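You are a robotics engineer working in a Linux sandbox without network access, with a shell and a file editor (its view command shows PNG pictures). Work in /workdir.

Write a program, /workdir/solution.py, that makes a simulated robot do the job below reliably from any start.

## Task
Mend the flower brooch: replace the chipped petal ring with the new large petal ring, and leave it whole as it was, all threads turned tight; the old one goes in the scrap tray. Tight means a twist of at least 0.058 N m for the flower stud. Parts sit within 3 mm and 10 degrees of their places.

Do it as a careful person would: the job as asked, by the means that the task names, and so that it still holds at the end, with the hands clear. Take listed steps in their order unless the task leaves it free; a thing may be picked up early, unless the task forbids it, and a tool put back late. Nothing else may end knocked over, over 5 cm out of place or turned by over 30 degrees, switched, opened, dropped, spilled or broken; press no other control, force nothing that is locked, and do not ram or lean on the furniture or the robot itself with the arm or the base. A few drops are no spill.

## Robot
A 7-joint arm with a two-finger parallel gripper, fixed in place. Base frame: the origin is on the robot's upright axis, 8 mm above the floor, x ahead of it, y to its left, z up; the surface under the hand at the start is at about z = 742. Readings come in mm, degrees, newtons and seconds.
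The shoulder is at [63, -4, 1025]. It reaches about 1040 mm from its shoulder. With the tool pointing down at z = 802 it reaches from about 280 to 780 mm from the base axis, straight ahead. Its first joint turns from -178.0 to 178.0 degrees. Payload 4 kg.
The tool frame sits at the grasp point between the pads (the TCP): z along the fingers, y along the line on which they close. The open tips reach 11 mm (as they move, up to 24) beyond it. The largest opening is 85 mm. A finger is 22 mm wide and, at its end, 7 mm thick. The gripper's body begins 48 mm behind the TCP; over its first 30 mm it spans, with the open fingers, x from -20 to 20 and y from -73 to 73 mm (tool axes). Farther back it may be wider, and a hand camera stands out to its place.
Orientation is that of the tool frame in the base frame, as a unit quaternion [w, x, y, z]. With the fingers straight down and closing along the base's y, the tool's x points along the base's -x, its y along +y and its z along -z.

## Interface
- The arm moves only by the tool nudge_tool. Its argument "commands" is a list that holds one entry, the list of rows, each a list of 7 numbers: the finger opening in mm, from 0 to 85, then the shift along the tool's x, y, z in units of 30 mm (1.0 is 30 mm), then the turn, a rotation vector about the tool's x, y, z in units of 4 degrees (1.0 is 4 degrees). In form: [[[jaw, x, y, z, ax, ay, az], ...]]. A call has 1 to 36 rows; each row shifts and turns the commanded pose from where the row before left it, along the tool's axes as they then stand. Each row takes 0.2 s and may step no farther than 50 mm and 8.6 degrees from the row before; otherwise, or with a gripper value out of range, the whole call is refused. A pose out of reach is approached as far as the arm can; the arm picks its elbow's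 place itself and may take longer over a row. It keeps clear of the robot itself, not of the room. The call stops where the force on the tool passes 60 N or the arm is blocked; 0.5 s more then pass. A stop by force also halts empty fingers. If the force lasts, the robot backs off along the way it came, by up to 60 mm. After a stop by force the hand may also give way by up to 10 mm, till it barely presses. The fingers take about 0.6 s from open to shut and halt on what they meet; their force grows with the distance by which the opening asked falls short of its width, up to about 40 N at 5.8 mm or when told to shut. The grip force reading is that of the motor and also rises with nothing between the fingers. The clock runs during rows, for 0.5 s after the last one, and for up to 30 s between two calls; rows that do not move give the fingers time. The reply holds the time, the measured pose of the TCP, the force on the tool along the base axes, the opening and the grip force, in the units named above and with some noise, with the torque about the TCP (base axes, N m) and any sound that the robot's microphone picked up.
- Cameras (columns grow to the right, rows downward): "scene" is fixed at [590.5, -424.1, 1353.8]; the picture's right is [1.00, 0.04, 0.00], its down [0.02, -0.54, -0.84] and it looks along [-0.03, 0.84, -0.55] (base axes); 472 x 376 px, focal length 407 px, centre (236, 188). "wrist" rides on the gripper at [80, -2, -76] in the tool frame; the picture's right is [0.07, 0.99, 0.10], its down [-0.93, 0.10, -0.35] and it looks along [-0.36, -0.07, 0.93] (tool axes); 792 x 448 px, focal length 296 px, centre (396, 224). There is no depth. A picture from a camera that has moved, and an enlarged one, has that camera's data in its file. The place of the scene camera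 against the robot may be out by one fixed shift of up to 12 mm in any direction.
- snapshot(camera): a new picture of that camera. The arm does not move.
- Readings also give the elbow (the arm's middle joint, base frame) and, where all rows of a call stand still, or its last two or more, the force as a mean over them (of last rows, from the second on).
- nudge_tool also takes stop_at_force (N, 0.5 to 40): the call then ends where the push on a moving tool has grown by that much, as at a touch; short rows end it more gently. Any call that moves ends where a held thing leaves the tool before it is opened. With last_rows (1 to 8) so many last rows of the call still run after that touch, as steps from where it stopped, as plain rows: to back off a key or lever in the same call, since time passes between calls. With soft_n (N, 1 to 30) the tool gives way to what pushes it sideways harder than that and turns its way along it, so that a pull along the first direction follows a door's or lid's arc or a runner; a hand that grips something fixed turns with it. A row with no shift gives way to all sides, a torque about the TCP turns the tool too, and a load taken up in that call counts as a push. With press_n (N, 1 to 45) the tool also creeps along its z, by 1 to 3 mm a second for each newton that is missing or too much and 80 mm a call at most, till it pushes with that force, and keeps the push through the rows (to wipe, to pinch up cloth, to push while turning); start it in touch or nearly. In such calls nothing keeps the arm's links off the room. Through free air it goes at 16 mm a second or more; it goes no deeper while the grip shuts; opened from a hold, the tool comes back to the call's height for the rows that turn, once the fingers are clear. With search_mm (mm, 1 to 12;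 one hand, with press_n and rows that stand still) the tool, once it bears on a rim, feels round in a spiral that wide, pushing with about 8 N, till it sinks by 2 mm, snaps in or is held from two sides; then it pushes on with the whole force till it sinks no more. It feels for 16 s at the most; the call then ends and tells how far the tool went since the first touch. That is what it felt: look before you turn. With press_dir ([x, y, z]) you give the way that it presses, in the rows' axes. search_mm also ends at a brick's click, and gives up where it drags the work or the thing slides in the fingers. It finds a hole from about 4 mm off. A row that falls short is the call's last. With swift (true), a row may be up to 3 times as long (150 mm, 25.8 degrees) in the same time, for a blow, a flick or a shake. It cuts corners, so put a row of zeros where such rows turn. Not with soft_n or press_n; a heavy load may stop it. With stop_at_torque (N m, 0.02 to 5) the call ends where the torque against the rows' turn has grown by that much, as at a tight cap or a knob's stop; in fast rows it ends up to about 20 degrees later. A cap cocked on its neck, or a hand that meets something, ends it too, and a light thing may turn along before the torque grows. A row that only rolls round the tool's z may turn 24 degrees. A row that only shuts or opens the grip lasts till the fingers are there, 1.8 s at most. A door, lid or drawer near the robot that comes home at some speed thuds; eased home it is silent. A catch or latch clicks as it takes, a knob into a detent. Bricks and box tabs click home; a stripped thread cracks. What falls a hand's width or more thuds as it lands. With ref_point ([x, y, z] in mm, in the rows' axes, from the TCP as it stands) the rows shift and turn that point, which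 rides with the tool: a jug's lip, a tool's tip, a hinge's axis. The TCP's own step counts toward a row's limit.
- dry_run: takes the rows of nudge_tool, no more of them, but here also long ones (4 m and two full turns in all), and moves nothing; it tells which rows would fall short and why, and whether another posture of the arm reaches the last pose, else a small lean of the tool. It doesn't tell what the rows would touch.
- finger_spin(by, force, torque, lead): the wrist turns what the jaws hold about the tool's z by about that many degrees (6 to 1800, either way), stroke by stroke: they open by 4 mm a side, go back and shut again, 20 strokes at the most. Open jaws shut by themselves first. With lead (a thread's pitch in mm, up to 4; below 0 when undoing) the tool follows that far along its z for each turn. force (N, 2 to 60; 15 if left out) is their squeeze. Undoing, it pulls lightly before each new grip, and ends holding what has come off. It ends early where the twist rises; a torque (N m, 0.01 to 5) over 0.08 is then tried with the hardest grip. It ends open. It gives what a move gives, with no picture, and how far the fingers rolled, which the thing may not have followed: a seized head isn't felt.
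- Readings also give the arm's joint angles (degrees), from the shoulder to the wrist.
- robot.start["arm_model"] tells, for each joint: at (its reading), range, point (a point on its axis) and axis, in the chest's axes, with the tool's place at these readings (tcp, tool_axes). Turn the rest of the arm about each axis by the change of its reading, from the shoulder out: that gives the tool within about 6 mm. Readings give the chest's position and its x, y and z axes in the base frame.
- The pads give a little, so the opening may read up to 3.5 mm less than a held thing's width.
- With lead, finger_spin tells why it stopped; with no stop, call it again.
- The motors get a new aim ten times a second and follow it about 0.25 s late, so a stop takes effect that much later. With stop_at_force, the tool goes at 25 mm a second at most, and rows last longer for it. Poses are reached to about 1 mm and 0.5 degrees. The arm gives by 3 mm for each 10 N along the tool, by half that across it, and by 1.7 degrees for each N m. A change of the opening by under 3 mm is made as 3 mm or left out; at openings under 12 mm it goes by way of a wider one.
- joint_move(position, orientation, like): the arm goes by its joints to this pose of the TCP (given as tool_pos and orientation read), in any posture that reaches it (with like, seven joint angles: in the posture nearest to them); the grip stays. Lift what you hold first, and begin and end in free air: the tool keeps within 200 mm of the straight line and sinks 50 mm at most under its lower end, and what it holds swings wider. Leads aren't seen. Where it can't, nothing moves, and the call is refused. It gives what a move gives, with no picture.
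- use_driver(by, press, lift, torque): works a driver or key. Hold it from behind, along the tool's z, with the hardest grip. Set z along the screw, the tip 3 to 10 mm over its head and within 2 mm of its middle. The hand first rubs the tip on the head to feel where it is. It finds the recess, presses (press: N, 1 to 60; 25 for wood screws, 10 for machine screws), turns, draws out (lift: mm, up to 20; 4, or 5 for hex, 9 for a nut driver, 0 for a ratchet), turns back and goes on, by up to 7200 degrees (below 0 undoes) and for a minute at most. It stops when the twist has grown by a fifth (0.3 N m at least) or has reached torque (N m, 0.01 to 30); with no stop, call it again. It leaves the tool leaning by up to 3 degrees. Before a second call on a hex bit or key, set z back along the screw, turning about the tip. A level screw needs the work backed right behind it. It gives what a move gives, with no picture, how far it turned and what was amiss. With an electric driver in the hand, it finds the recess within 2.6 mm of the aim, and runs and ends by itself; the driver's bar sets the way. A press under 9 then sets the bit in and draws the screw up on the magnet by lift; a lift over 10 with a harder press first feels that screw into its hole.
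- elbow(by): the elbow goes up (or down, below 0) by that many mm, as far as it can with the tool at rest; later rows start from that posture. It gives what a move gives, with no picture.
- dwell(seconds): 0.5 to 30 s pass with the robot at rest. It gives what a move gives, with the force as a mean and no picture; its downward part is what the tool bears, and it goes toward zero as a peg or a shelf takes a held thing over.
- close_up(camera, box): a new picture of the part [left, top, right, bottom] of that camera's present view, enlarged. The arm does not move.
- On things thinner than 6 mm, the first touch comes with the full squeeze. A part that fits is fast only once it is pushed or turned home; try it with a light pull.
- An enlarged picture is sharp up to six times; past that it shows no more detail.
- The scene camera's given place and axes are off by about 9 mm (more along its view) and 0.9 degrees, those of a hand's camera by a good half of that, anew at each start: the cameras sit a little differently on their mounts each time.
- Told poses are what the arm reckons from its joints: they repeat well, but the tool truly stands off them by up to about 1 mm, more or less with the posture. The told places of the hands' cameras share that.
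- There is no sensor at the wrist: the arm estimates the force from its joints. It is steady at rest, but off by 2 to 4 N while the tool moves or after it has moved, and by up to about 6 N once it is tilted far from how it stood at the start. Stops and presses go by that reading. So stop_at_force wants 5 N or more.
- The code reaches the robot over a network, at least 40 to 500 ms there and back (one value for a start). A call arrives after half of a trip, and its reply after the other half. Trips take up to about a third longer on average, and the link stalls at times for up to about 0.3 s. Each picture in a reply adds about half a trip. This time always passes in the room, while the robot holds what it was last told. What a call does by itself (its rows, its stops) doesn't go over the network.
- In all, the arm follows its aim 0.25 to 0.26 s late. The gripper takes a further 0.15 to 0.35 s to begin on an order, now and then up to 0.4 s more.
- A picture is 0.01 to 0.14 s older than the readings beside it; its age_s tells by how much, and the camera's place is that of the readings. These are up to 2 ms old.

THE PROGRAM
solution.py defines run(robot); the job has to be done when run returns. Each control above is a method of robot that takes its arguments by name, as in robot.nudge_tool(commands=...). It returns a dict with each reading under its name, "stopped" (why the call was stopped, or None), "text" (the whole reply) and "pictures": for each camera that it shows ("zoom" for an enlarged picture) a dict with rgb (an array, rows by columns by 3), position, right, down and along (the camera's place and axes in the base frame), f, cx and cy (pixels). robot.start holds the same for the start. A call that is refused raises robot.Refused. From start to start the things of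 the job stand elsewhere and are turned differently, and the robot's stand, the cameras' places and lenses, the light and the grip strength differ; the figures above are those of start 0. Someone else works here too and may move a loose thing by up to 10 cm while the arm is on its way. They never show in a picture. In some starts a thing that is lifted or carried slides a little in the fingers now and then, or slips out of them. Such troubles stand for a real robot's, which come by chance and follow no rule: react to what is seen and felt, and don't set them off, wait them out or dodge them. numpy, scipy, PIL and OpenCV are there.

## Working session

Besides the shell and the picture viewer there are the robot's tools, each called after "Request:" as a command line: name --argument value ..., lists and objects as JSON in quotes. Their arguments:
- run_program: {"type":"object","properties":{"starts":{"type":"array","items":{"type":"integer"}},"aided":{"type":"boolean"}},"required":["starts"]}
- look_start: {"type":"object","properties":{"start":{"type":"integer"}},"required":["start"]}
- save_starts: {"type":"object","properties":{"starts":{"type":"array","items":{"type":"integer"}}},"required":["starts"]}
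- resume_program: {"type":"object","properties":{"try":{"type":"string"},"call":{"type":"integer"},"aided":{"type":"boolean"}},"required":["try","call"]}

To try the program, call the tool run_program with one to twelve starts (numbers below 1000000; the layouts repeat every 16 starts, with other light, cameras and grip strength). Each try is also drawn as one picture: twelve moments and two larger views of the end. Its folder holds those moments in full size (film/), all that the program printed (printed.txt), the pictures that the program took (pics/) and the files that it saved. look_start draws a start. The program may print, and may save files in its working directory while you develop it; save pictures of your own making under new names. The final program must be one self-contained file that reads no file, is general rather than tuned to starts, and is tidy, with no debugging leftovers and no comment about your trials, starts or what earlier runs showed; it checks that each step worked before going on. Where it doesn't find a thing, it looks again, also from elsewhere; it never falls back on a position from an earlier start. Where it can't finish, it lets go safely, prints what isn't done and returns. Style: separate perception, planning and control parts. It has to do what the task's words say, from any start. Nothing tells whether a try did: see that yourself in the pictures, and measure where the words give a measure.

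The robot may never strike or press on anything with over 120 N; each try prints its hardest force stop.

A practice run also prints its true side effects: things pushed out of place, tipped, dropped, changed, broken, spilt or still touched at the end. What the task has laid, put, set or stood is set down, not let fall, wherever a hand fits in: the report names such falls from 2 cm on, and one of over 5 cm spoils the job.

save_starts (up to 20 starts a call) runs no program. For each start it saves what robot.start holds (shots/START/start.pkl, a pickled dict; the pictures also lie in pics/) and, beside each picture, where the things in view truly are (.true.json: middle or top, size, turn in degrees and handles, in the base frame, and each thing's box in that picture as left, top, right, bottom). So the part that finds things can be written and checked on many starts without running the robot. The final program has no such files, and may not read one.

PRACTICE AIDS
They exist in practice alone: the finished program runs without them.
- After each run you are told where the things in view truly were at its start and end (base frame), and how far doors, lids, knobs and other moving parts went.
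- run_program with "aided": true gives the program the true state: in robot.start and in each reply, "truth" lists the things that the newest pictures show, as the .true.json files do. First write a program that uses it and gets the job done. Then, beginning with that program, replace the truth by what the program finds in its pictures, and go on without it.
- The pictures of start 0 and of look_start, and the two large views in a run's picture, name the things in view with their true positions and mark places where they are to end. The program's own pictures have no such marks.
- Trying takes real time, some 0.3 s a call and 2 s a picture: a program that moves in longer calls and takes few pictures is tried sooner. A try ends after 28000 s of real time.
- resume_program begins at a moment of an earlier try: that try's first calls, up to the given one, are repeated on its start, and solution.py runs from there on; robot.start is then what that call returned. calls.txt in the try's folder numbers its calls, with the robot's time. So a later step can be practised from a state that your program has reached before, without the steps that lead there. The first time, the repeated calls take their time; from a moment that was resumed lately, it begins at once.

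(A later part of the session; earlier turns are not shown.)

View /workdir/pics/m.png

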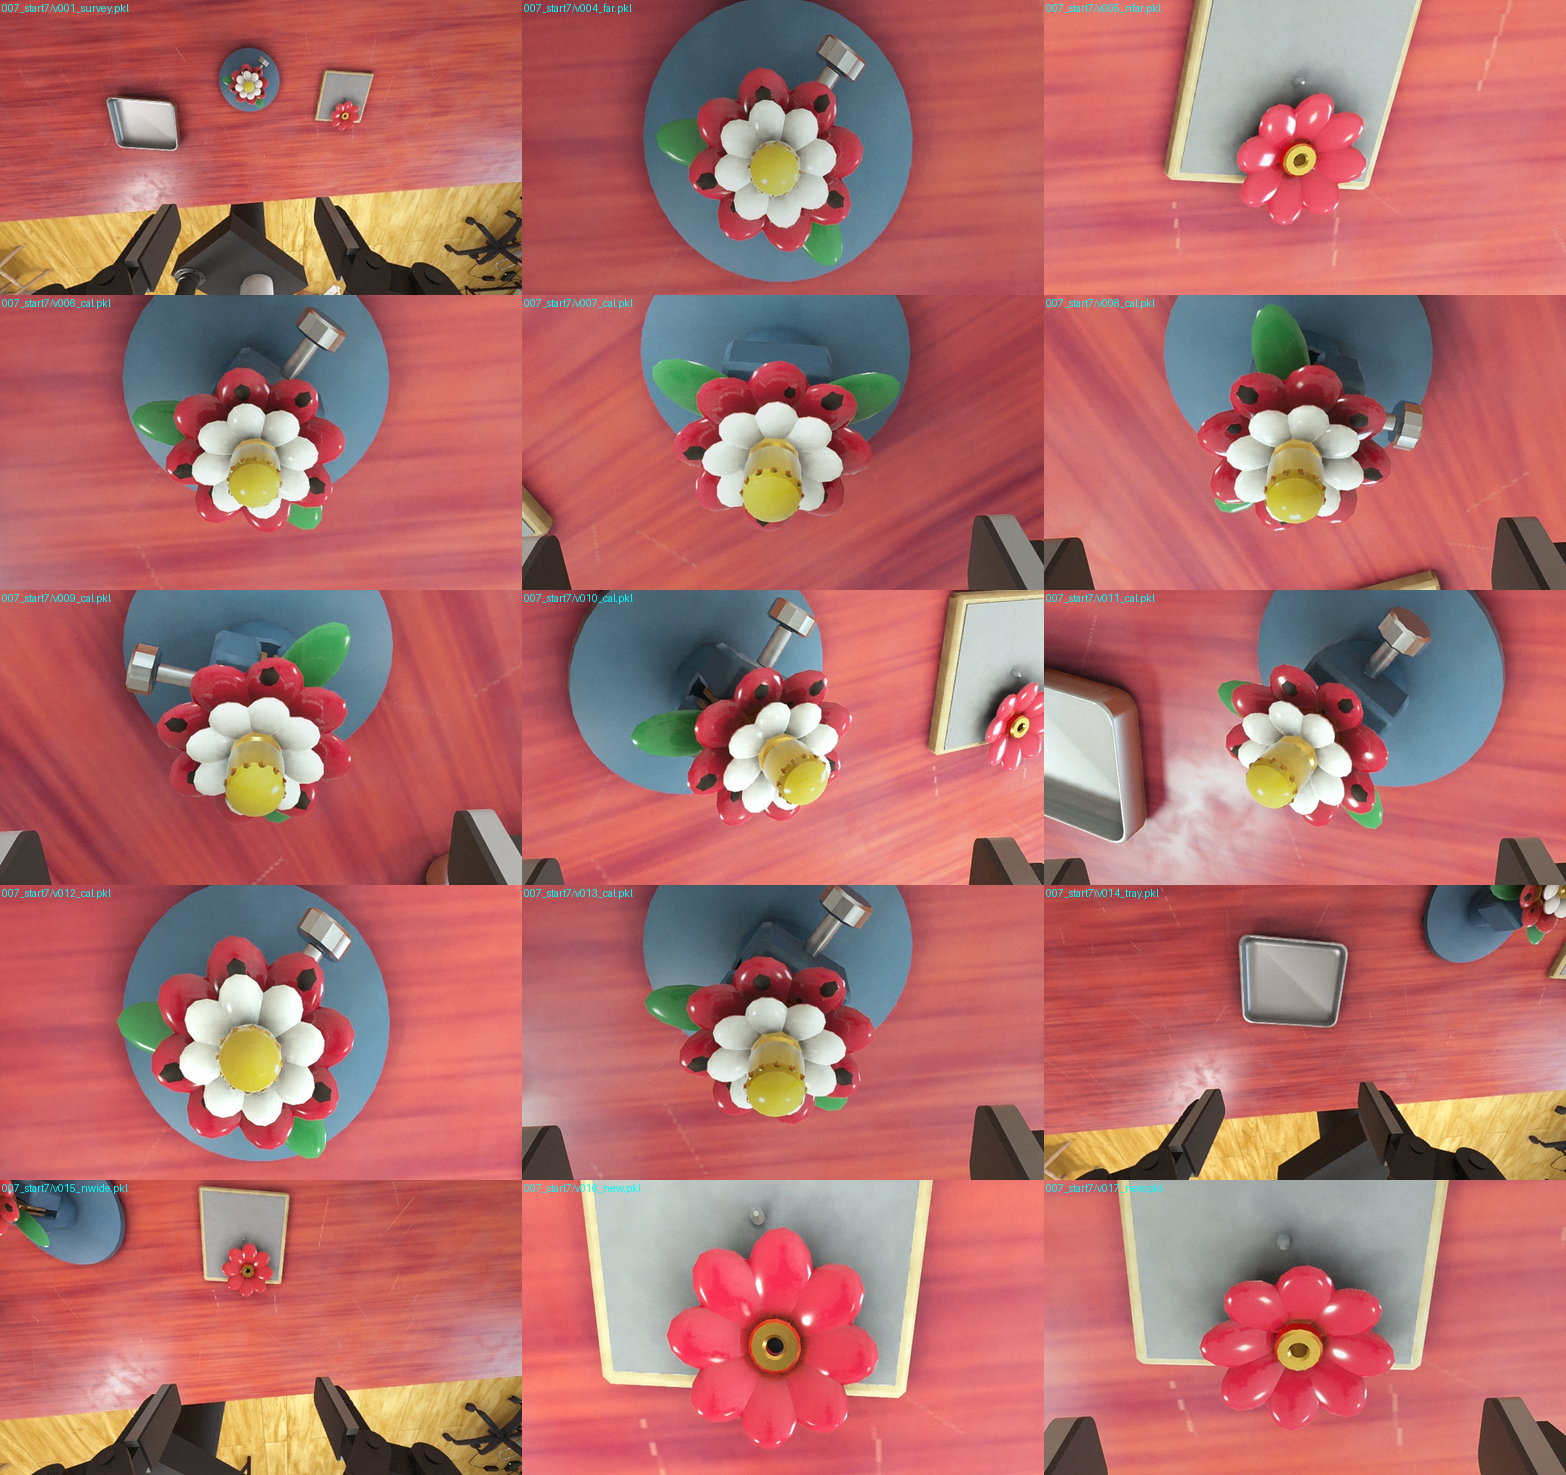

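```bash
cd /workdir; mkdir -p src; cat > src/10_geom.py <<'E'
# --------------------------------------------------------------------------- geometry

UP = np.array([0.0, 0.0, 1.0])


def unit(v):
    return v / np.maximum(np.linalg.norm(v, axis=-1, keepdims=True), 1e-9)


def wrap(angle, period=360.0):
    return (angle + period / 2) % period - period / 2


def heading(angle):
    return np.array([math.cos(math.radians(angle)), math.sin(math.radians(angle)), 0.0])


def bearing(v):
    return math.degrees(math.atan2(v[1], v[0]))


def at_height(point, z):
    return np.array([point[0], point[1], z], float)


def level_distance(a, b):
    return np.linalg.norm((np.asarray(a) - np.asarray(b))[..., :2], axis=-1)


def turn(vector):
    """Rotation matrix of a rotation vector in degrees."""
    return cv2.Rodrigues(np.radians(np.asarray(vector, float)))[0]


def turn_vector(matrix):
    return Rotation.from_matrix(matrix).as_rotvec(degrees=True)


@dataclass
class Pose:
    """A frame: its origin and its axes (columns) in the parent frame."""
    p: np.ndarray
    R: np.ndarray

    def __matmul__(self, other):
        return Pose(self.p + self.R @ other.p, self.R @ other.R)

    def inverse(self):
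        return Pose(-self.R.T @ self.p, self.R.T)

    def apply(self, points):
        return np.asarray(points) @ self.R.T + self.p

    def shifted(self, by):
        return Pose(self.p + by, self.R)

    @property
    def tilt(self):
        return math.degrees(math.acos(np.clip(self.R[2, 2], -1, 1)))

    @property
    def yaw(self):
        return bearing(self.R[:, 0])


def upright(point, yaw=0.0):
    return Pose(np.array(point, float), turn([0, 0, yaw]))


E
cat > src/00_head.py <<'E'
"""Mend the flower brooch: swap its chipped petal ring for the new one.

Lengths are in mm, angles in degrees, and places in the base frame unless said otherwise.
"""
import math
from dataclasses import dataclass

import cv2
import numpy as np
from scipy.spatial.transform import Rotation


E
cat > src/20_solids.py <<'E'
# --------------------------------------------------------------------------- perception: shapes
# Every piece gives its contour as seen from an eye (points and tangents) and tells which
# points it hides from that eye.

def circle_points(count):
    angles = (np.arange(count) + 0.5) * 2 * np.pi / count
    return np.cos(angles)[:, None], np.sin(angles)[:, None]


class Lobe:
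    """An ellipsoid that points away from the z axis: a petal, a leaf or a dome."""

    def __init__(self, angle, radius, height, rise, half_axes, count=28):
        self.centre = radius * heading(angle) + height * UP
        self.stretch = turn([0, 0, angle]) @ turn([0, -rise, 0]) @ np.diag(half_axes)
        self.shrink = np.linalg.inv(self.stretch)
        self.count = count

    def contour(self, eye):
        e = self.shrink @ (eye - self.centre)
        u = unit(np.cross(e, [1.0, 0.01, 0.0]))
        v = np.cross(unit(e), u)
        cos, sin = circle_points(self.count)
        points = e / (e @ e) + math.sqrt(1 - 1 / (e @ e)) * (cos * u + sin * v)
        return points @ self.stretch.T + self.centre, (cos * v - sin * u) @ self.stretch.T

    def hides(self, points, eye):
        start = (points - self.centre) @ self.shrink.T
        ray = unit((eye - points) @ self.shrink.T)
        nearest = start + np.maximum(-np.sum(start * ray, 1), 0)[:, None] * ray
        return np.sum(nearest ** 2, 1) < 0.98


class Rim:
    """A level circle round the z axis."""

    def __init__(self, radius, height, count=32):
        cos, sin = circle_points(count)
        self.points = np.hstack([radius * cos, radius * sin, np.full_like(cos, height)])
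        self.tangents = np.hstack([-sin, cos, 0 * cos])

    def contour(self, eye):
        return self.points, self.tangents

    def hides(self, points, eye):
        return np.zeros(len(points), bool)


class Frame(Rim):
    """The straight sides of a level rectangle."""

    def __init__(self, length, width, height, count=20):
        steps = np.linspace(-0.8, 0.8, count)[:, None]
        sides = [(heading(a), heading(a + 90)) for a in (0, 90, 180, 270)]
        square = np.vstack([out + steps * along for out, along in sides])
        self.points = square * [length / 2, width / 2, 0] + height * UP
        self.tangents = np.vstack([np.tile(along, (count, 1)) for _, along in sides])


class Barrel:
    """A cylinder round the z axis; its contour is its two sides."""

    def __init__(self, radius, low, high, count=0):
        self.radius, self.low, self.high, self.count = radius, low, high, count

    def contour(self, eye):
        spread = math.degrees(math.acos(min(1.0, self.radius / max(math.hypot(*eye[:2]), 1e-6))))
        heights = np.linspace(self.low, self.high, self.count + 2)[1:-1, None] * UP
        points = np.vstack([self.radius * heading(bearing(eye) + s) + heights for s in (-spread, spread)])
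        return points, np.tile(UP, (len(points), 1))

    def hides(self, points, eye):
        ray = eye - points + 1e-9
        span = np.sort((np.array([self.low + 0.05, self.high - 0.05]) - points[:, 2:]) / ray[:, 2:], axis=1)
        along = -np.sum(points[:, :2] * ray[:, :2], 1) / np.sum(ray[:, :2] ** 2, 1)
        along = np.clip(along, np.maximum(span[:, 0], 0), span[:, 1])
        gap = np.linalg.norm(points[:, :2] + along[:, None] * ray[:, :2], axis=1)
        return (span[:, 1] > 0) & (gap < self.radius - 0.05)


def outline(shape, eye, cover=()):
    """The contour of a shape (a list of pieces) that neither it nor `cover` hides."""
    points, tangents = (np.vstack(a) for a in zip(*(piece.contour(eye) for piece in shape)))
    hidden = np.any([piece.hides(points, eye) for piece in (*shape, *cover)], axis=0)
    return points[~hidden], unit(tangents[~hidden])


E
cat > src/30_view.py <<'E'
# --------------------------------------------------------------------------- perception: pictures

class View:
    """A picture with its camera; for the wrist camera also the hand as it then stood."""

    def __init__(self, picture, correction=None, tool=None, opening=0.0):
        self.rgb = np.ascontiguousarray(picture["rgb"], np.uint8)
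        self.f = picture["f"]
        self.centre = np.array([picture["cx"], picture["cy"]]) - 0.5
        axes = np.array([picture[k] for k in ("right", "down", "along")], float).T
        self.told = Pose(np.array(picture["position"], float), Rotation.from_matrix(axes).as_matrix())
        self.camera = self.told @ correction if correction else self.told
        self.tool, self.opening = tool, opening
        lab = cv2.cvtColor(self.rgb.astype(np.float32) / 255, cv2.COLOR_RGB2Lab)
        self.lab = cv2.GaussianBlur(lab, (0, 0), 0.9)

    def project(self, points, camera=None):
        local = (camera or self.camera).inverse().apply(points)
        return self.f * local[..., :2] / np.maximum(local[..., 2:], 1e-3) + self.centre

    def on_level(self, pixel, z):
        ray = self.camera.R @ np.append((np.asarray(pixel) - self.centre) / self.f, 1)
        return self.camera.p + ray * (z - self.camera.p[2]) / ray[2]

    def pixels_per_mm(self, point):
        return self.f / max(self.camera.inverse().apply(point)[2], 1.0)

    def colours(self, pixels):
        grid = np.asarray(pixels, np.float32).reshape(len(pixels), -1, 2)
        values = cv2.remap(self.lab, grid, None, cv2.INTER_LINEAR, borderMode=cv2.BORDER_REPLICATE)
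        return values.reshape(*np.shape(pixels)[:-1], 3)

    def sees(self, points):
        """Which points lie in the picture and not behind a finger."""
        pixels = self.project(points)
        seen = np.all((pixels > 2) & (pixels < np.array(self.rgb.shape[1::-1]) - 3), axis=-1)
        if self.tool is not None:
            to_tool = self.tool.inverse()
            eye = to_tool.apply(self.camera.p)
            rays = to_tool.apply(points) - eye + 1e-9
            for low, high in hand_boxes(self.opening):
                a, b = (low - eye) / rays, (high - eye) / rays
                enter, leave = np.minimum(a, b).max(-1), np.maximum(a, b).min(-1)
                seen &= (enter > leave) | (enter > 1) | (leave < 0)
        return seen


def tip_reach(opening):
    """How far the finger tips stand beyond the TCP."""
    return math.sqrt(57.5 ** 2 - (opening / 2 - 5.5) ** 2) - 33.0


def hand_boxes(opening):
    """Boxes in the tool frame round the pads, the finger links and the gripper's body."""
    half, tip = opening / 2, tip_reach(opening)
    boxes = [([-38, -45, -150], [38, 45, -48])]
    for near, far, width, front in ((half - 0.3, half + 8, 11.7, tip + 0.7), (half + 3, half + 20, 14, tip - 13),
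                                    (half + 3, 75, 20, tip - 36)):
        boxes += [([-width, near, -60], [width, far, front]), ([-width, -far, -60], [width, -near, front])]
    return np.array(boxes, float)


E
cat > dev/shapefit.py <<'E'
import sys,glob,pickle
exec(''.join(open('/workdir/src/'+f).read() for f in ['00_head.py','10_geom.py','20_solids.py','30_view.py']))
from scipy.optimize import least_squares
np.set_printoptions(precision=2,suppress=True,linewidth=200)
def load(f):
    d=pickle.load(open(f,'rb')); v=View(d['pic'],None,Pose(d['p'],d['R']),d['w']); v.truth=d['truth']; v.name=f; return v
def edges(view,P,T,reach):
    uv=view.project(P); t=unit(view.project(P+0.1*T)-uv); n=t[:,::-1]*[1,-1]
    k=view.pixels_per_mm(P.mean(0)); r=max(3,int(reach*k))
    s=np.arange(-r-1,r+2)
    prof=np.mean([view.colours(uv[:,None]+s[None,:,None]*n[:,None]+j*t[:,None]) for j in(-1.5,0,1.5)],0)
    g=np.linalg.norm(prof[:,2:]-prof[:,:-2],axis=2)/2
    peak=(g[:,1:-1]>=g[:,2:])&(g[:,1:-1]>=g[:,:-2])
    sc=g[:,1:-1]*peak*np.exp(-(s[2:-2]/r)**2)
    i=sc.argmax(1)+1; a=np.arange(len(P))
    l,m,h=g[a,i-1],g[a,i],g[a,i+1]
    off=s[1:-1][i]+np.clip(0.5*(l-h)/np.minimum(l-2*m+h,-1e-6),-.5,.5)
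    w=(sc.max(1)>0)*np.clip(m/3,0,1)
    return uv+off[:,None]*n,n/k,w
def cont(shape,eye): return [np.vstack(a) for a in zip(*(p.contour(eye) for p in shape))]
def solve(items,x,free,prior,reaches):
    # items: (view, shapefn(x), posefn(x)->(pose,scale), corrfn(x), coverfn)
    for reach in reaches:
        M=[]
        for v,sf,pf,cf,cover in items:
            v.camera=v.told@cf(x); pose,s=pf(x); eye=pose.inverse().apply(v.camera.p)/s
            sh=sf(x); P,T=cont(sh,eye)
            ok=~np.any([p.hides(P,eye) for p in (*sh,*cover)],0)&v.sees(pose.apply(P*s))
            M.append((ok,)+edges(v,pose.apply(P[ok]*s),unit(T[ok])@pose.R.T,reach))
        def res(z,full=False):
            y=dict(x); y.update(zip(free,z)); out=[]
            for (v,sf,pf,cf,cover),(ok,uv,n,w) in zip(items,M):
                cam=v.told@cf(y); pose,s=pf(y); P,T=cont(sf(y),pose.inverse().apply(cam.p)/s)
                out.append(w*np.sum((v.project(pose.apply(P[ok]*s),cam)-uv)*n,1))
            if full: return out
            return np.concatenate(out+[[0.1*(y[k]-m)/sd for k,(m,sd) in prior.items()]])
        r=least_squares(res,[x[k] for k in free],loss='soft_l1' if reach>1 else 'cauchy',f_scale=reach/5,max_nfev=6,x_scale='jac')
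        x.update(zip(free,r.x))
    print('med',np.array([np.median(abs(o)) for o in res(r.x,True)]))
    return x
def draw(items,x,name,nc=3,size=500):
    ims={}
    for v,sf,pf,cf,cover in items:
        v.camera=v.told@cf(x); pose,s=pf(x); P,T=outline(sf(x),pose.inverse().apply(v.camera.p)/s,cover); P=pose.apply(P*s)
        ims.setdefault(v.name,[v,[]])[1].append(v.project(P[v.sees(P)]))
    out=[]
    for v,uv in ims.values():
        uv=np.vstack(uv); c=(uv.max(0)+uv.min(0))/2; k=size/1.1/np.ptp(uv,axis=0).max()
        A=np.array([[k,0,size/2-k*c[0]],[0,k,size/2-k*c[1]]]); im=cv2.warpAffine(v.rgb,A,(size,size),flags=cv2.INTER_CUBIC)
        for u in uv: cv2.circle(im,tuple(np.round((A@[*u,1])*16).astype(int)),20,(0,255,255),-1,cv2.LINE_AA,4)
        out.append(im)
    while len(out)%nc: out.append(out[0]*0)
    cv2.imwrite(name,np.vstack([np.hstack(out[i:i+nc]) for i in range(0,len(out),nc)])[...,::-1])
def petals(x,k): return [Lobe(45*i,x[k+'r'],x[k+'z'],x[k+'t'],[x[k+'a'],x[k+'b'],x[k+'c']]) for i in range(8)]
def corr(st): return lambda x: Pose(np.array([x[f'c{st}_{i}'] for i in range(3)]),turn([x[f'c{st}_{i}'] for i in range(3,6)]))
E
cat > dev/f1.py <<'E'
exec(open('/workdir/dev/shapefit.py').read())
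x=dict(wr=11,wz=5,wt=15,wa=7.4,wb=5,wc=1.5,Lr=15.5,Lz=6,Lt=15,La=11.7,Lb=7,Lc=2)
items=[];prior={};free=[]
for st,sc in ((7,1.033),(4,1.0),(10,0.997),(5,0.99),(2,0.972)):
    vs=[load(f) for f in sorted(glob.glob(f'/workdir/runs/007_start{st}/v*cal.pkl')+glob.glob(f'/workdir/runs/007_start{st}/v*_far.pkl'))]
    t=vs[0].truth['small petal ring']
    x.update({f'c{st}_{i}':0 for i in range(6)}); x.update({f'x{st}':t['centre'][0],f'y{st}':t['centre'][1],f'z{st}':t['foot_top_z'][0],f'a{st}':t['yaw'],f's{st}':sc})
    pr={f'c{st}_{i}':(0,4 if i<3 else .5) for i in range(6)}
    pf=lambda x,st=st:(upright([x[f'x{st}'],x[f'y{st}'],x[f'z{st}']],x[f'a{st}']),x[f's{st}'])
    it=[(v,lambda x:petals(x,'w'),pf,corr(st),[Barrel(8,0,24),Barrel(12.5,0,6.5)][:1]) for v in vs]
    fr=[f'c{st}_{i}' for i in range(6)]+[f'{k}{st}' for k in 'xyza']
    solve(it,x,fr[:3],pr,[6,6,4,4,3])
    solve(it,x,fr,pr,[2,1.5,1])
    print(st,np.array([x[k] for k in fr]),t['centre'],t['foot_top_z'],t['yaw'])
    items+=it;prior.update(pr);free+=fr
pickle.dump(x,open('/workdir/dev/x1.pkl','wb'))
draw(items[:9],x,'/workdir/pics/m.png')
E
time python3 dev/f1.py
```

```text
med [0.53 0.34 0.76 0.47 0.77 0.34 0.28 0.58 0.38]
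med [0.31 0.3  0.25 0.24 0.21 0.22 0.22 0.28 0.29]
7 [  1.23  -2.72   1.81   0.51   0.33   0.03 455.22 443.45 822.57 -78.33] [456.0, 444.0, 826.0] [822.0, 830.0] -78.0
med [0.72 1.06 0.63 1.39 0.8  1.05 0.87 1.   0.74]
med [0.1  0.06 0.11 0.08 0.15 0.06 0.08 0.12 0.15]
4 [ -5.7   -0.11  -9.4    0.1    0.6   -0.68 511.01 437.49 823.62 -91.45] [511.0, 437.0, 828.0] [824.0, 832.0] -91.0
med [0.79 0.57 1.33 0.95 1.17 0.66 0.97 0.56 0.86]
med [0.06 0.12 0.06 0.1  0.08 0.09 0.15 0.11 0.12]
10 [ -2.53   1.33 -11.18  -0.04   0.04   0.29 557.25 323.81 827.15  -5.1 ] [557.0, 324.0, 830.0] [826.0, 834.0] -4.0
med [0.68 0.75 0.53 0.54 0.37 0.88 0.4  0.82 0.48]
med [0.08 0.06 0.07 0.1  0.05 0.09 0.08 0.09 0.17]
5 [  1.29  -1.5   -4.74   0.05   0.13  -0.47 535.7  334.07 825.66  -6.08] [536.0, 334.0, 830.0] [826.0, 833.0] -7.0
med [0.38 0.32 0.56 0.38 0.5  0.25 0.27 0.45 0.27]
med [0.35 0.25 0.22 0.18 0.19 0.22 0.26 0.42 0.21]
2 [ -1.44  -1.09   5.34   0.    -0.08   0.06 504.35 459.98 825.22 -15.52] [505.0, 460.0, 829.0] [825.0, 833.0] -15.0
real	0m10.310s
user	0m10.196s
sys	0m0.265s
```

View /workdir/pics/m.png

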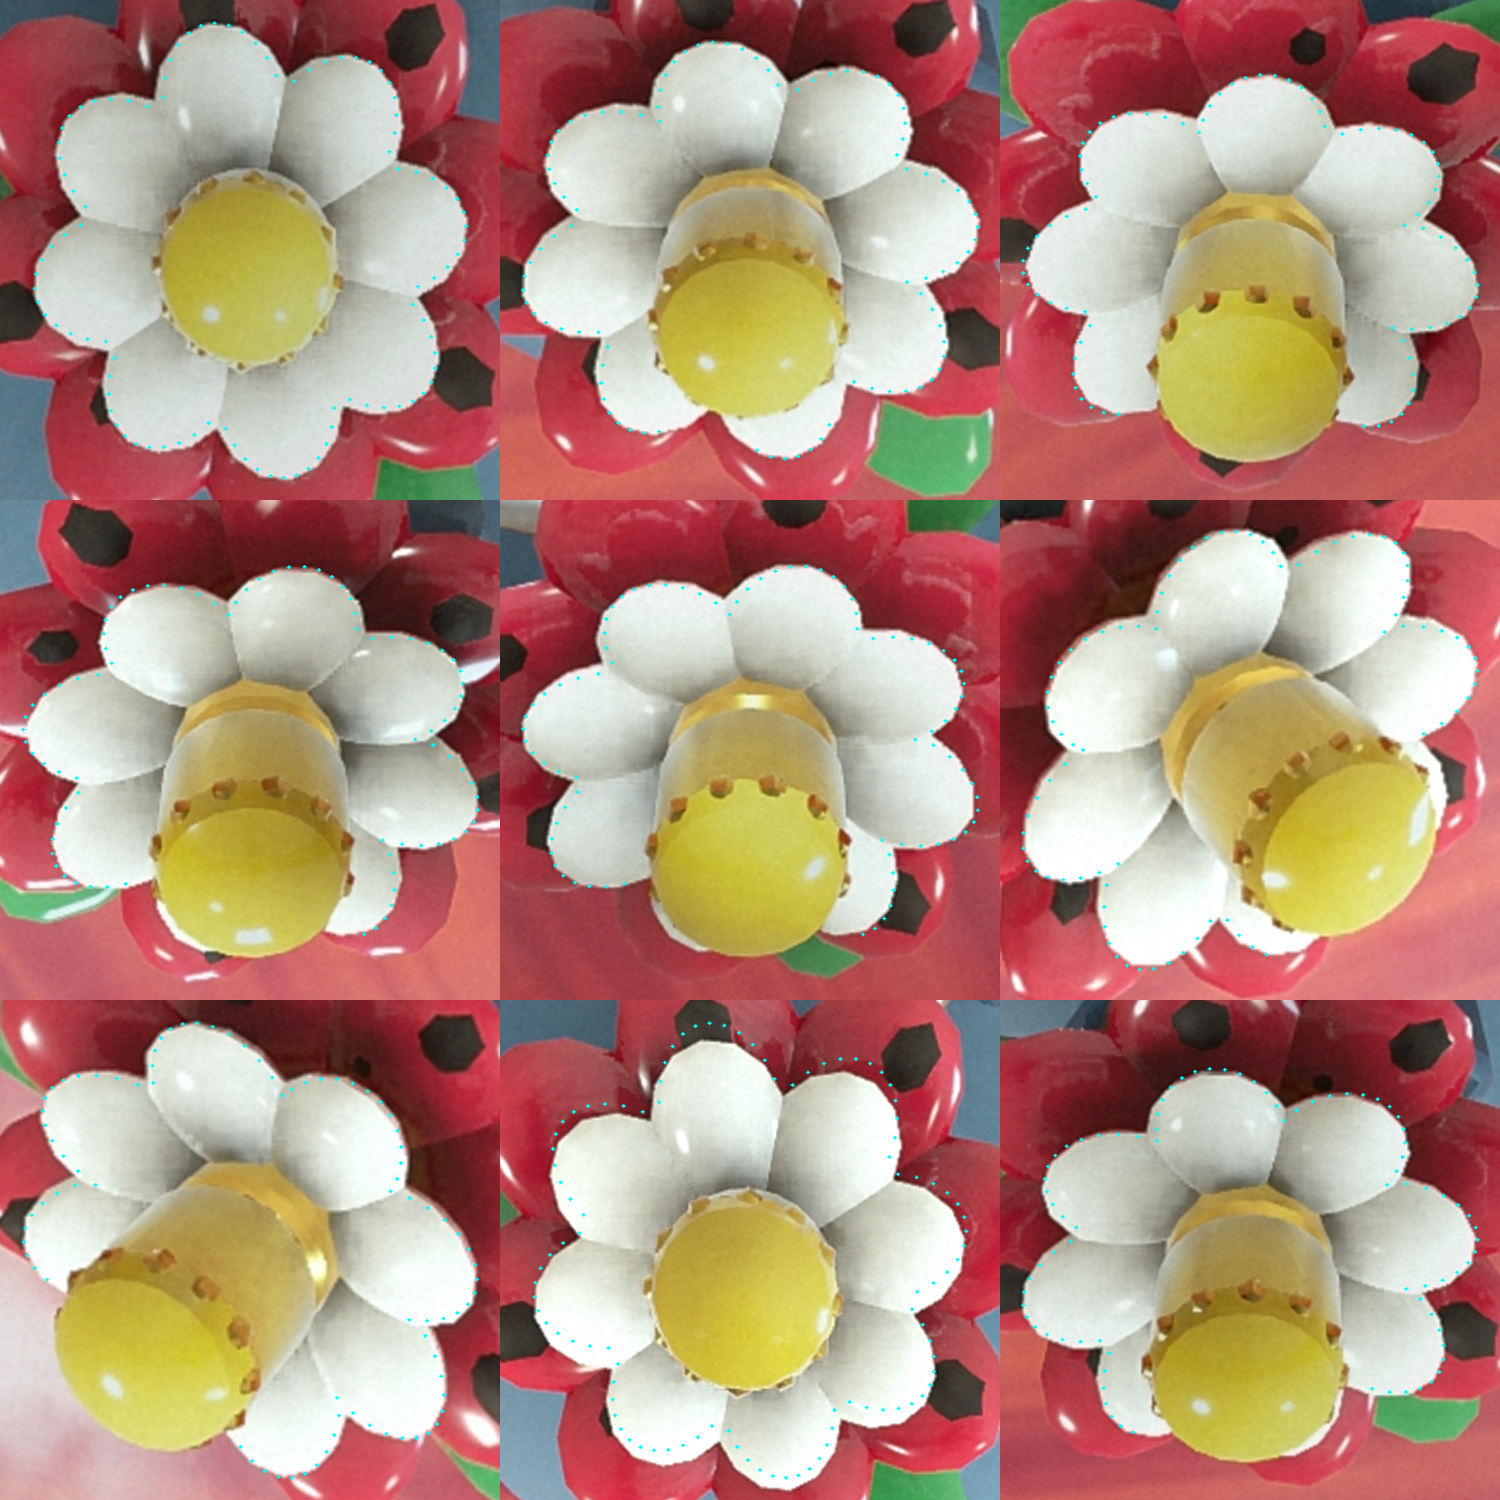

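```bash
cd /workdir; cat > dev/f2.py <<'E'
exec(open('/workdir/dev/shapefit.py').read())
x=pickle.load(open('/workdir/dev/x1.pkl','rb'))
class CP(Pose):
    def __rmatmul__(s,o): pass
_m=Pose.__matmul__
def mm(a,b):
    r=_m(a,b); r.lens=getattr(b,'lens',(0,0)); return r
Pose.__matmul__=mm
def project(self, points, camera=None):
    c=camera or self.camera; df,k=getattr(c,'lens',(0,0))
    l=c.inverse().apply(points); u=l[...,:2]/l[...,2:]
    return self.f*u*(1+df+k*np.sum(u*u,-1,keepdims=True))+self.centre
View.project=project
for st in (7,2,4,10,5):
    vs=[load(f) for f in sorted(glob.glob(f'/workdir/runs/007_start{st}/v*cal.pkl')+glob.glob(f'/workdir/runs/007_start{st}/v*_far.pkl'))]
    print([(v.f,*v.centre.tolist()) for v in vs][-2])
    t=vs[0].truth['small petal ring']
    pr={f'c{st}_{i}':(0,6 if i<3 else .5) for i in range(6)}
    pf=lambda x,st=st:(upright([x[f'x{st}'],x[f'y{st}'],x[f'z{st}']],x[f'a{st}']),x[f's{st}'])
    def cf(x):
        p=corr(st)(x); p.lens=(x['df'],x['k']); return p
    it=[(v,lambda x:petals(x,'w'),pf,cf,[Barrel(8,0,24)]) for v in vs]
    for ex,ii in (([],it),([],it[:-2]+it[-1:]),(['df'],it),(['df','k'],it)):
        x['df']=0;x['k']=0
        fr=[f'c{st}_{i}' for i in range(6)]+[f'{k}{st}' for k in 'xyzas']+ex
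        solve(ii,x,fr,pr,[2,1.5,1])
        print(st,np.array([x[k]*(100 if k in('df','k',f's{st}') else 1) for k in fr]),t['centre'],t['foot_top_z'],t['yaw'])
E
time python3 dev/f2.py
```

```text
(733.7, 445.6, 487.0)
med [0.24 0.19 0.22 0.25 0.23 0.23 0.19 0.25 0.29]
7 [  1.66  -4.35  -0.66   0.03   0.24   0.09 455.24 443.46 822.48 -78.47 105.69] [456.0, 444.0, 826.0] [822.0, 830.0] -78.0
med [0.24 0.2  0.22 0.25 0.23 0.23 0.2  0.29]
7 [  1.61  -4.3   -0.59   0.04   0.26   0.07 455.24 443.46 822.48 -78.45 105.65] [456.0, 444.0, 826.0] [822.0, 830.0] -78.0
med [0.24 0.19 0.22 0.25 0.23 0.23 0.2  0.25 0.29]
7 [  1.67  -4.35  -0.66   0.03   0.24   0.09 455.24 443.46 822.48 -78.47 105.69  -0.  ] [456.0, 444.0, 826.0] [822.0, 830.0] -78.0
med [0.23 0.2  0.21 0.25 0.24 0.23 0.2  0.22 0.29]
7 [  1.67  -4.38  -0.55   0.01   0.24   0.1  455.24 443.46 822.48 -78.46 105.68   0.13  -1.9 ] [456.0, 444.0, 826.0] [822.0, 830.0] -78.0
(786.4, 400.8, 593.3)
med [0.25 0.23 0.23 0.21 0.2  0.23 0.24 0.24 0.22]
2 [ -1.67  -1.97   3.35  -0.33  -0.02   0.03 504.39 460.01 825.18 -15.44  99.18] [505.0, 460.0, 829.0] [825.0, 833.0] -15.0
med [0.23 0.22 0.22 0.22 0.2  0.23 0.23 0.23]
2 [ -1.48  -1.81   3.65  -0.27  -0.09   0.07 504.39 460.01 825.19 -15.52  98.99] [505.0, 460.0, 829.0] [825.0, 833.0] -15.0
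med [0.22 0.21 0.23 0.22 0.2  0.23 0.24 0.2  0.24]
2 [ -1.69  -1.69   2.53  -0.22  -0.01   0.02 504.4  460.01 825.18 -15.44  99.07   0.61] [505.0, 460.0, 829.0] [825.0, 833.0] -15.0
med [0.23 0.2  0.23 0.22 0.2  0.23 0.22 0.21 0.23]
2 [ -1.69  -1.69   2.5   -0.22  -0.01   0.03 504.4  460.02 825.17 -15.45  99.09   0.59   0.21] [505.0, 460.0, 829.0] [825.0, 833.0] -15.0
(818.2, 377.1, 500.2)
med [0.08 0.08 0.16 0.12 0.11 0.07 0.08 0.1  0.1 ]
4 [ -6.17   0.3  -10.74   0.3    0.72  -1.14 511.05 437.99 823.61 -90.93 101.66] [511.0, 437.0, 828.0] [824.0, 832.0] -91.0
med [0.11 0.07 0.09 0.09 0.11 0.11 0.09 0.1 ]
4 [ -6.77   7.59  -0.01   2.41   1.09  -1.77 511.07 438.12 824.17 -91.26  94.51] [511.0, 437.0, 828.0] [824.0, 832.0] -91.0
med [0.11 0.08 0.11 0.11 0.11 0.09 0.12 0.07 0.14]
4 [ -6.98   5.22   2.28   1.6    1.15  -1.94 510.99 438.19 824.19 -91.57  95.87  -2.87] [511.0, 437.0, 828.0] [824.0, 832.0] -91.0
med [0.08 0.07 0.07 0.08 0.1  0.08 0.18 0.06 0.16]
4 [ -6.79   4.77  -1.25   1.26   1.12  -2.   511.18 438.14 825.46 -92.    97.7   -1.1    8.35] [511.0, 437.0, 828.0] [824.0, 832.0] -91.0
(777.5, 403.4, 518.7)
med [0.07 0.09 0.06 0.1  0.08 0.12 0.13 0.11 0.06]
10 [ -3.05   2.58 -10.09   0.26   0.35   0.24 557.37 323.54 827.49  -5.24  95.89] [557.0, 324.0, 830.0] [826.0, 834.0] -4.0
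med [0.07 0.1  0.13 0.12 0.09 0.08 0.15 0.09]
10 [ -5.07   2.35 -13.02  -0.03   0.98  -0.31 557.57 323.3  828.62  -5.48  95.19] [557.0, 324.0, 830.0] [826.0, 834.0] -4.0
med [0.09 0.09 0.14 0.15 0.17 0.11 0.1  0.09 0.12]
10 [ -2.88   0.04  -5.41  -0.88   0.3    0.06 557.81 323.44 828.82  -7.14  95.45  -5.27] [557.0, 324.0, 830.0] [826.0, 834.0] -4.0
med [0.09 0.1  0.12 0.05 0.08 0.11 0.08 0.1  0.11]
10 [ -3.01   0.2  -11.61  -0.63   0.36   0.03 558.26 323.84 828.68  -7.43  93.5   -0.26  24.76] [557.0, 324.0, 830.0] [826.0, 834.0] -4.0
(720.7, 445.6, 555.5)
med [0.06 0.08 0.06 0.11 0.07 0.14 0.08 0.07 0.14]
5 [  1.31  -1.76  -5.62  -0.     0.16  -0.53 535.75 334.07 825.54  -6.03 100.33] [536.0, 334.0, 830.0] [826.0, 833.0] -7.0
med [0.06 0.08 0.06 0.07 0.09 0.14 0.09 0.12]
5 [  0.41  -1.92  -6.7   -0.07   0.54  -0.82 535.87 333.91 825.61  -5.84 101.39] [536.0, 334.0, 830.0] [826.0, 833.0] -7.0
med [0.08 0.07 0.08 0.09 0.07 0.16 0.09 0.08 0.1 ]
5 [  1.56  -1.62  -6.68   0.03   0.18  -0.58 535.87 333.88 825.48  -6.13 101.58   0.12] [536.0, 334.0, 830.0] [826.0, 833.0] -7.0
med [0.08 0.09 0.09 0.09 0.07 0.16 0.09 0.1  0.11]
5 [  1.81  -1.75  -7.74  -0.01   0.12  -0.59 535.9  333.88 825.42  -6.16 102.01   0.35   0.61] [536.0, 334.0, 830.0] [826.0, 833.0] -7.0
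real	0m25.914s
user	0m36.933s
sys	0m0.143s
```

```bash
cd /workdir; cat > src/40_fit.py <<'E'
class Map:
    """A view laid flat on a level plane: a square round `middle`, `step` mm to a cell."""

    def __init__(self, view, middle, radius, step):
        self.step, half = step, int(radius / step)
        x, y = np.meshgrid(*[np.arange(-half, half + 1) * step] * 2)
        self.points = middle + np.stack([x, y, 0 * x], -1)
        self.seen = view.sees(self.points)
        smooth = cv2.GaussianBlur(view.lab, (0, 0), min(0.4 * step * view.pixels_per_mm(middle), 5))
        self.lab = cv2.remap(smooth, view.project(self.points).astype(np.float32), None, cv2.INTER_LINEAR,
                             borderMode=cv2.BORDER_REPLICATE)


def edge_field(lab, seen, spread):
    """Edge directions as doubled angles (cos, sin); their length is near 1 at every clear edge."""
    gx, gy = (cv2.Sobel(lab, cv2.CV_32F, *order, scale=1 / 8) for order in ((1, 0), (0, 1)))
    cos, sin, power = (cv2.GaussianBlur(a.sum(2), (0, 0), spread)
                       for a in (gx * gx - gy * gy, 2 * gx * gy, gx * gx + gy * gy))
    floor = 4 * np.median(power[seen]) + 0.1 if seen.any() else 1.0
    return (np.stack([cos, sin], -1) * (seen / (power + floor))[..., None]).astype(np.float32)


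def doubled_normals(tangents):
    x, y = unit(tangents).T
    return np.stack([y * y - x * x, -2 * x * y], -1)


@dataclass
class Model:
    """A shape at its present size, with the pieces of other things that stand in front of it."""
    shape: list
    size: float = 1.0
    cover: tuple = ()

    def contour(self, view, pose):
        """The visible contour in the model's own frame."""
        points, tangents = outline(self.shape, pose.inverse().apply(view.camera.p) / self.size, self.cover)
        seen = view.sees(pose.apply(points * self.size))
        return points[seen] * self.size, tangents[seen]


def search(view, model, poses, radius, step=0.6, count=1):
    """Slides each pose sideways by up to `radius`; gives the best places as (score, pose)."""
    found, maps = [], {}
    for pose in poses:
        eye = view.camera.p
        points, tangents = outline(model.shape, pose.inverse().apply(eye) / model.size, model.cover)
        points = pose.apply(points * model.size)
        z = 3 * round(points[:, 2].mean() / 3)
        flat, ahead = (eye + (p - eye) * (z - eye[2]) / (p - eye)[:, 2:] for p in (points, points + tangents @ pose.R.T))
        cells = np.round((flat - pose.p)[:, :2] / step).astype(int)
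        half = np.abs(cells).max()
        key = (*pose.p[:2], z)
        if key not in maps:
            plane = Map(view, at_height(pose.p, z), radius + half * step, step)
            maps[key] = plane, edge_field(plane.lab, plane.seen, 1.0), level_distance(plane.points, pose.p) < radius
        plane, field, allowed = maps[key]
        kernel = np.zeros((2 * half + 1, 2 * half + 1, 2), np.float32)
        np.add.at(kernel, (cells[:, 1] + half, cells[:, 0] + half), doubled_normals((ahead - flat)[:, :2]) / len(cells))
        scores = allowed * sum(cv2.filter2D(field[..., k], -1, kernel[..., k], borderType=cv2.BORDER_CONSTANT)
                               for k in (0, 1))
        for _ in range(count):
            row, column = np.unravel_index(scores.argmax(), scores.shape)
            found.append((scores[row, column], Pose(at_height(plane.points[row, column], pose.p[2]), pose.R)))
            cv2.circle(scores, (int(column), int(row)), int(15 / step), 0, -1)
    best = []
    for score, pose in sorted(found, key=lambda hit: -hit[0]):
        if len(best) < count and all(level_distance(pose.p, other.p) > 15 for _, other in best):
            best.append((score, pose))
    return best


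def nearest_edges(view, points, tangents, reach):
    """Looks across the contour for edges: their pixels, normals (mm per pixel) and weights."""
    pixels = view.project(points)
    along = unit(view.project(points + 0.1 * tangents) - pixels)
    across = along[:, ::-1] * [1, -1]
    density = view.pixels_per_mm(points.mean(0))
    span = max(3, round(reach * density))
    steps = np.arange(-span - 2, span + 3)
    lines = pixels[:, None] + steps[:, None] * across[:, None]
    profiles = np.mean([view.colours(lines + s * density * along[:, None]) for s in (-0.3, 0, 0.3)], axis=0)
    slope = np.linalg.norm(profiles[:, 2:] - profiles[:, :-2], axis=2) / 2
    before, middle, after = slope[:, :-2], slope[:, 1:-1], slope[:, 2:]
    merit = middle * (middle >= np.maximum(before, after)) * np.exp(-(steps[2:-2] / span) ** 2)
    pick = np.arange(len(points)), merit.argmax(1)
    shift = 0.5 * (before - after)[pick] / np.minimum((before + after - 2 * middle)[pick], -1e-6)
    offsets = steps[2:-2][pick[1]] + np.clip(shift, -0.5, 0.5)
    return pixels + offsets[:, None] * across, across / density, merit[pick] ** 2 / (merit[pick] ** 2 + 3)


def adjust(sightings, place, spreads, reaches, start=None):
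    """Finds the numbers that lay models on the edges in their views.

    `sightings` holds (view, model) pairs; place(numbers, i) gives the camera, the pose and the
    change of size for sighting i; `spreads` tells how far from 0 each number may lie.
    """
    numbers = np.zeros(len(spreads)) if start is None else np.array(start, float)
    for reach in reaches:
        normal = np.diag(1 / np.square(spreads))
        pull = normal @ numbers
        for i, (view, model) in enumerate(sightings):
            view.camera, pose, size = place(numbers, i)
            points, tangents = model.contour(view, pose)
            if len(points) < 8:
                continue
            edges, across, weights = nearest_edges(view, pose.apply(points * size), tangents @ pose.R.T, reach)

            def misfit(trial):
                camera, pose, size = place(trial, i)
                return np.sum((view.project(pose.apply(points * size), camera) - edges) * across, 1)

            errors = misfit(numbers)
            slopes = np.array([(misfit(numbers + d) - errors) / 0.01 for d in 0.01 * np.eye(len(numbers))])
            weighted = slopes * weights / (1 + (errors / (0.3 * reach)) ** 2) / 0.25 ** 2
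            normal, pull = normal + weighted @ slopes.T, pull + weighted @ errors
        numbers = numbers - np.linalg.solve(normal, pull)
    return numbers


def nudged(pose, numbers):
    """The pose shifted by numbers[:3] and turned about its origin by numbers[3:6]."""
    return Pose(pose.p + numbers[:3], turn(numbers[3:6]) @ pose.R)


def fit(views, model, pose, spreads, reaches=(2.5, 2.5, 1.5, 1.5, 1.0, 1.0, 0.7, 0.7)):
    """The pose near the given one at which the model fits all views."""
    numbers = adjust([(view, model) for view in views], lambda n, i: (views[i].camera, nudged(pose, n), 1.0),
                     spreads, reaches)
    return nudged(pose, numbers)


def agreement(view, model, pose):
    """From 0 to 1: how much of the model's contour lies along edges of the picture."""
    points, tangents = model.contour(view, pose)
    if len(points) < 20:
        return 0.0
    pixels = view.project(pose.apply(points))
    field = edge_field(view.lab, np.ones(view.lab.shape[:2], bool), max(0.7, 0.15 * view.pixels_per_mm(pose.p)))
    columns, rows = np.round(pixels).astype(int).T
    wanted = doubled_normals(view.project(pose.apply(points + 0.1 * tangents)) - pixels)
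    return float(np.mean(np.sum(field[rows, columns] * wanted, 1)))


E
cat > dev/f3.py <<'E'
exec(open('/workdir/dev/shapefit.py').read()); exec(open('/workdir/src/40_fit.py').read())
x=dict(wr=11,wz=5,wt=15,wa=7.4,wb=5.5,wc=1.5)
items=[];prior={};free=[]
for st,sc in ((7,1.033),(4,1.0),(10,0.997),(5,0.99),(2,0.972)):
    vs=[load(f) for f in sorted(glob.glob(f'/workdir/runs/007_start{st}/v*cal.pkl')+glob.glob(f'/workdir/runs/007_start{st}/v*_far.pkl'))]
    t=vs[0].truth['small petal ring']; p0=at_height(t['centre'],t['foot_top_z'][0])
    m=Model(petals(x,'w'),sc,[Barrel(8,0,24)])
    hits=[search(v,m,[upright(p0+[0,0,dz],t['yaw']) for dz in(-8,0,8)],25)[0] for v in vs]
    print(np.array([h[0] for h in hits]))
    uv=[v.project(h[1].p+5*UP) for v,h in zip(vs,hits)]
    def res(z): return np.concatenate([(v.project(p0+5*UP+z[6:],v.told@Pose(z[:3],turn(z[3:6])))-u)/v.pixels_per_mm(p0)/.4 for v,u in zip(vs,uv)]+[z[:6]/[5,5,5,.5,.5,.5]])
    r=least_squares(res,np.zeros(9)); z=r.x; print(z,r.cost)
    x.update({f'c{st}_{i}':z[i] for i in range(6)}); x.update({f'x{st}':p0[0]+z[6],f'y{st}':p0[1]+z[7],f'z{st}':p0[2]+z[8],f'a{st}':t['yaw'],f's{st}':sc})
    pr={f'c{st}_{i}':(0,5 if i<3 else .5) for i in range(6)}; pr[f's{st}']=(sc,0.002)
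    pf=lambda x,st=st:(upright([x[f'x{st}'],x[f'y{st}'],x[f'z{st}']],x[f'a{st}']),x[f's{st}'])
    it=[(v,lambda x:petals(x,'w'),pf,corr(st),[Barrel(8,0,24)]) for v in vs]
    fr=[f'c{st}_{i}' for i in range(6)]+[f'{k}{st}' for k in 'xyza']+['wr','wt','wa','wb','wc']
    solve(it,x,fr,pr,[2,1.5,1,.7])
    print(st,np.array([x[k] for k in fr]),t['centre'],t['foot_top_z'],t['yaw'])
    items+=it
pickle.dump(x,open('/workdir/dev/x1.pkl','wb'))
draw(items[9:18],x,'/workdir/pics/m.png',size=400)
E
time python3 dev/f3.py
```

```text
[0.77 0.8  0.8  0.73 0.79 0.78 0.76 0.77 0.76]
[ 1.41 -4.24 -0.91 -0.    0.31  0.06 -0.8  -0.62  0.84] 1.2994332185337287
med [0.02 0.04 0.11 0.05 0.1  0.04 0.04 0.01 0.22]
7 [  1.67  -4.31  -0.83   0.04   0.25   0.09 455.28 443.49 822.53 -78.4   11.8   18.17   6.84   5.61   1.76] [456.0, 444.0, 826.0] [822.0, 830.0] -78.0
[0.81 0.82 0.8  0.74 0.81 0.79 0.73 0.78 0.79]
[ 3.68 -3.89  6.03 -0.17  0.51  0.09  0.61 -0.26 -0.5 ] 3.2233748432003577
med [0.02 0.06 0.04 0.06 0.1  0.03 0.06 0.02 0.14]
4 [  4.15  -3.46   6.34  -0.08   0.35   0.21 511.66 436.77 823.88 -90.82  11.81  17.88   6.78   5.61   1.53] [511.0, 437.0, 828.0] [824.0, 832.0] -91.0
[0.83 0.81 0.81 0.78 0.82 0.78 0.72 0.8  0.81]
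[ 5.9   2.86 -1.12  0.28  0.37  0.01  0.15 -0.54 -0.26] 1.592380177426403
med [0.03 0.06 0.02 0.1  0.15 0.02 0.05 0.02 0.05]
10 [  5.53   2.46  -1.48   0.17   0.44  -0.08 557.19 323.69 825.84  -4.41  11.77  18.15   6.77   5.59   1.45] [557.0, 324.0, 830.0] [826.0, 834.0] -4.0
[0.8  0.82 0.8  0.77 0.78 0.77 0.76 0.78 0.8 ]
[-1.72  6.22 -1.79 -0.16  0.03 -0.59 -0.57 -0.08 -0.44] 2.682603929140173
med [0.02 0.06 0.03 0.11 0.05 0.03 0.02 0.01 0.02]
5 [ -2.1    6.41  -1.46  -0.08   0.13  -0.55 535.57 333.99 825.79  -7.08  11.88  18.27   6.77   5.6    1.56] [536.0, 334.0, 830.0] [826.0, 833.0] -7.0
[0.79 0.83 0.79 0.7  0.82 0.78 0.8  0.79 0.8 ]
[-1.49 -2.28  2.65 -0.45 -0.12 -0.01 -0.57  0.11  0.01] 2.2075750972515786
med [0.02 0.07 0.04 0.05 0.03 0.15 0.07 0.02 0.11]
2 [ -1.7   -1.99   3.35  -0.35  -0.02   0.03 504.36 460.02 825.21 -15.4   11.71  18.28   6.86   5.6    1.83] [505.0, 460.0, 829.0] [825.0, 833.0] -15.0
real	0m13.195s
user	0m20.535s
sys	0m0.206s
```

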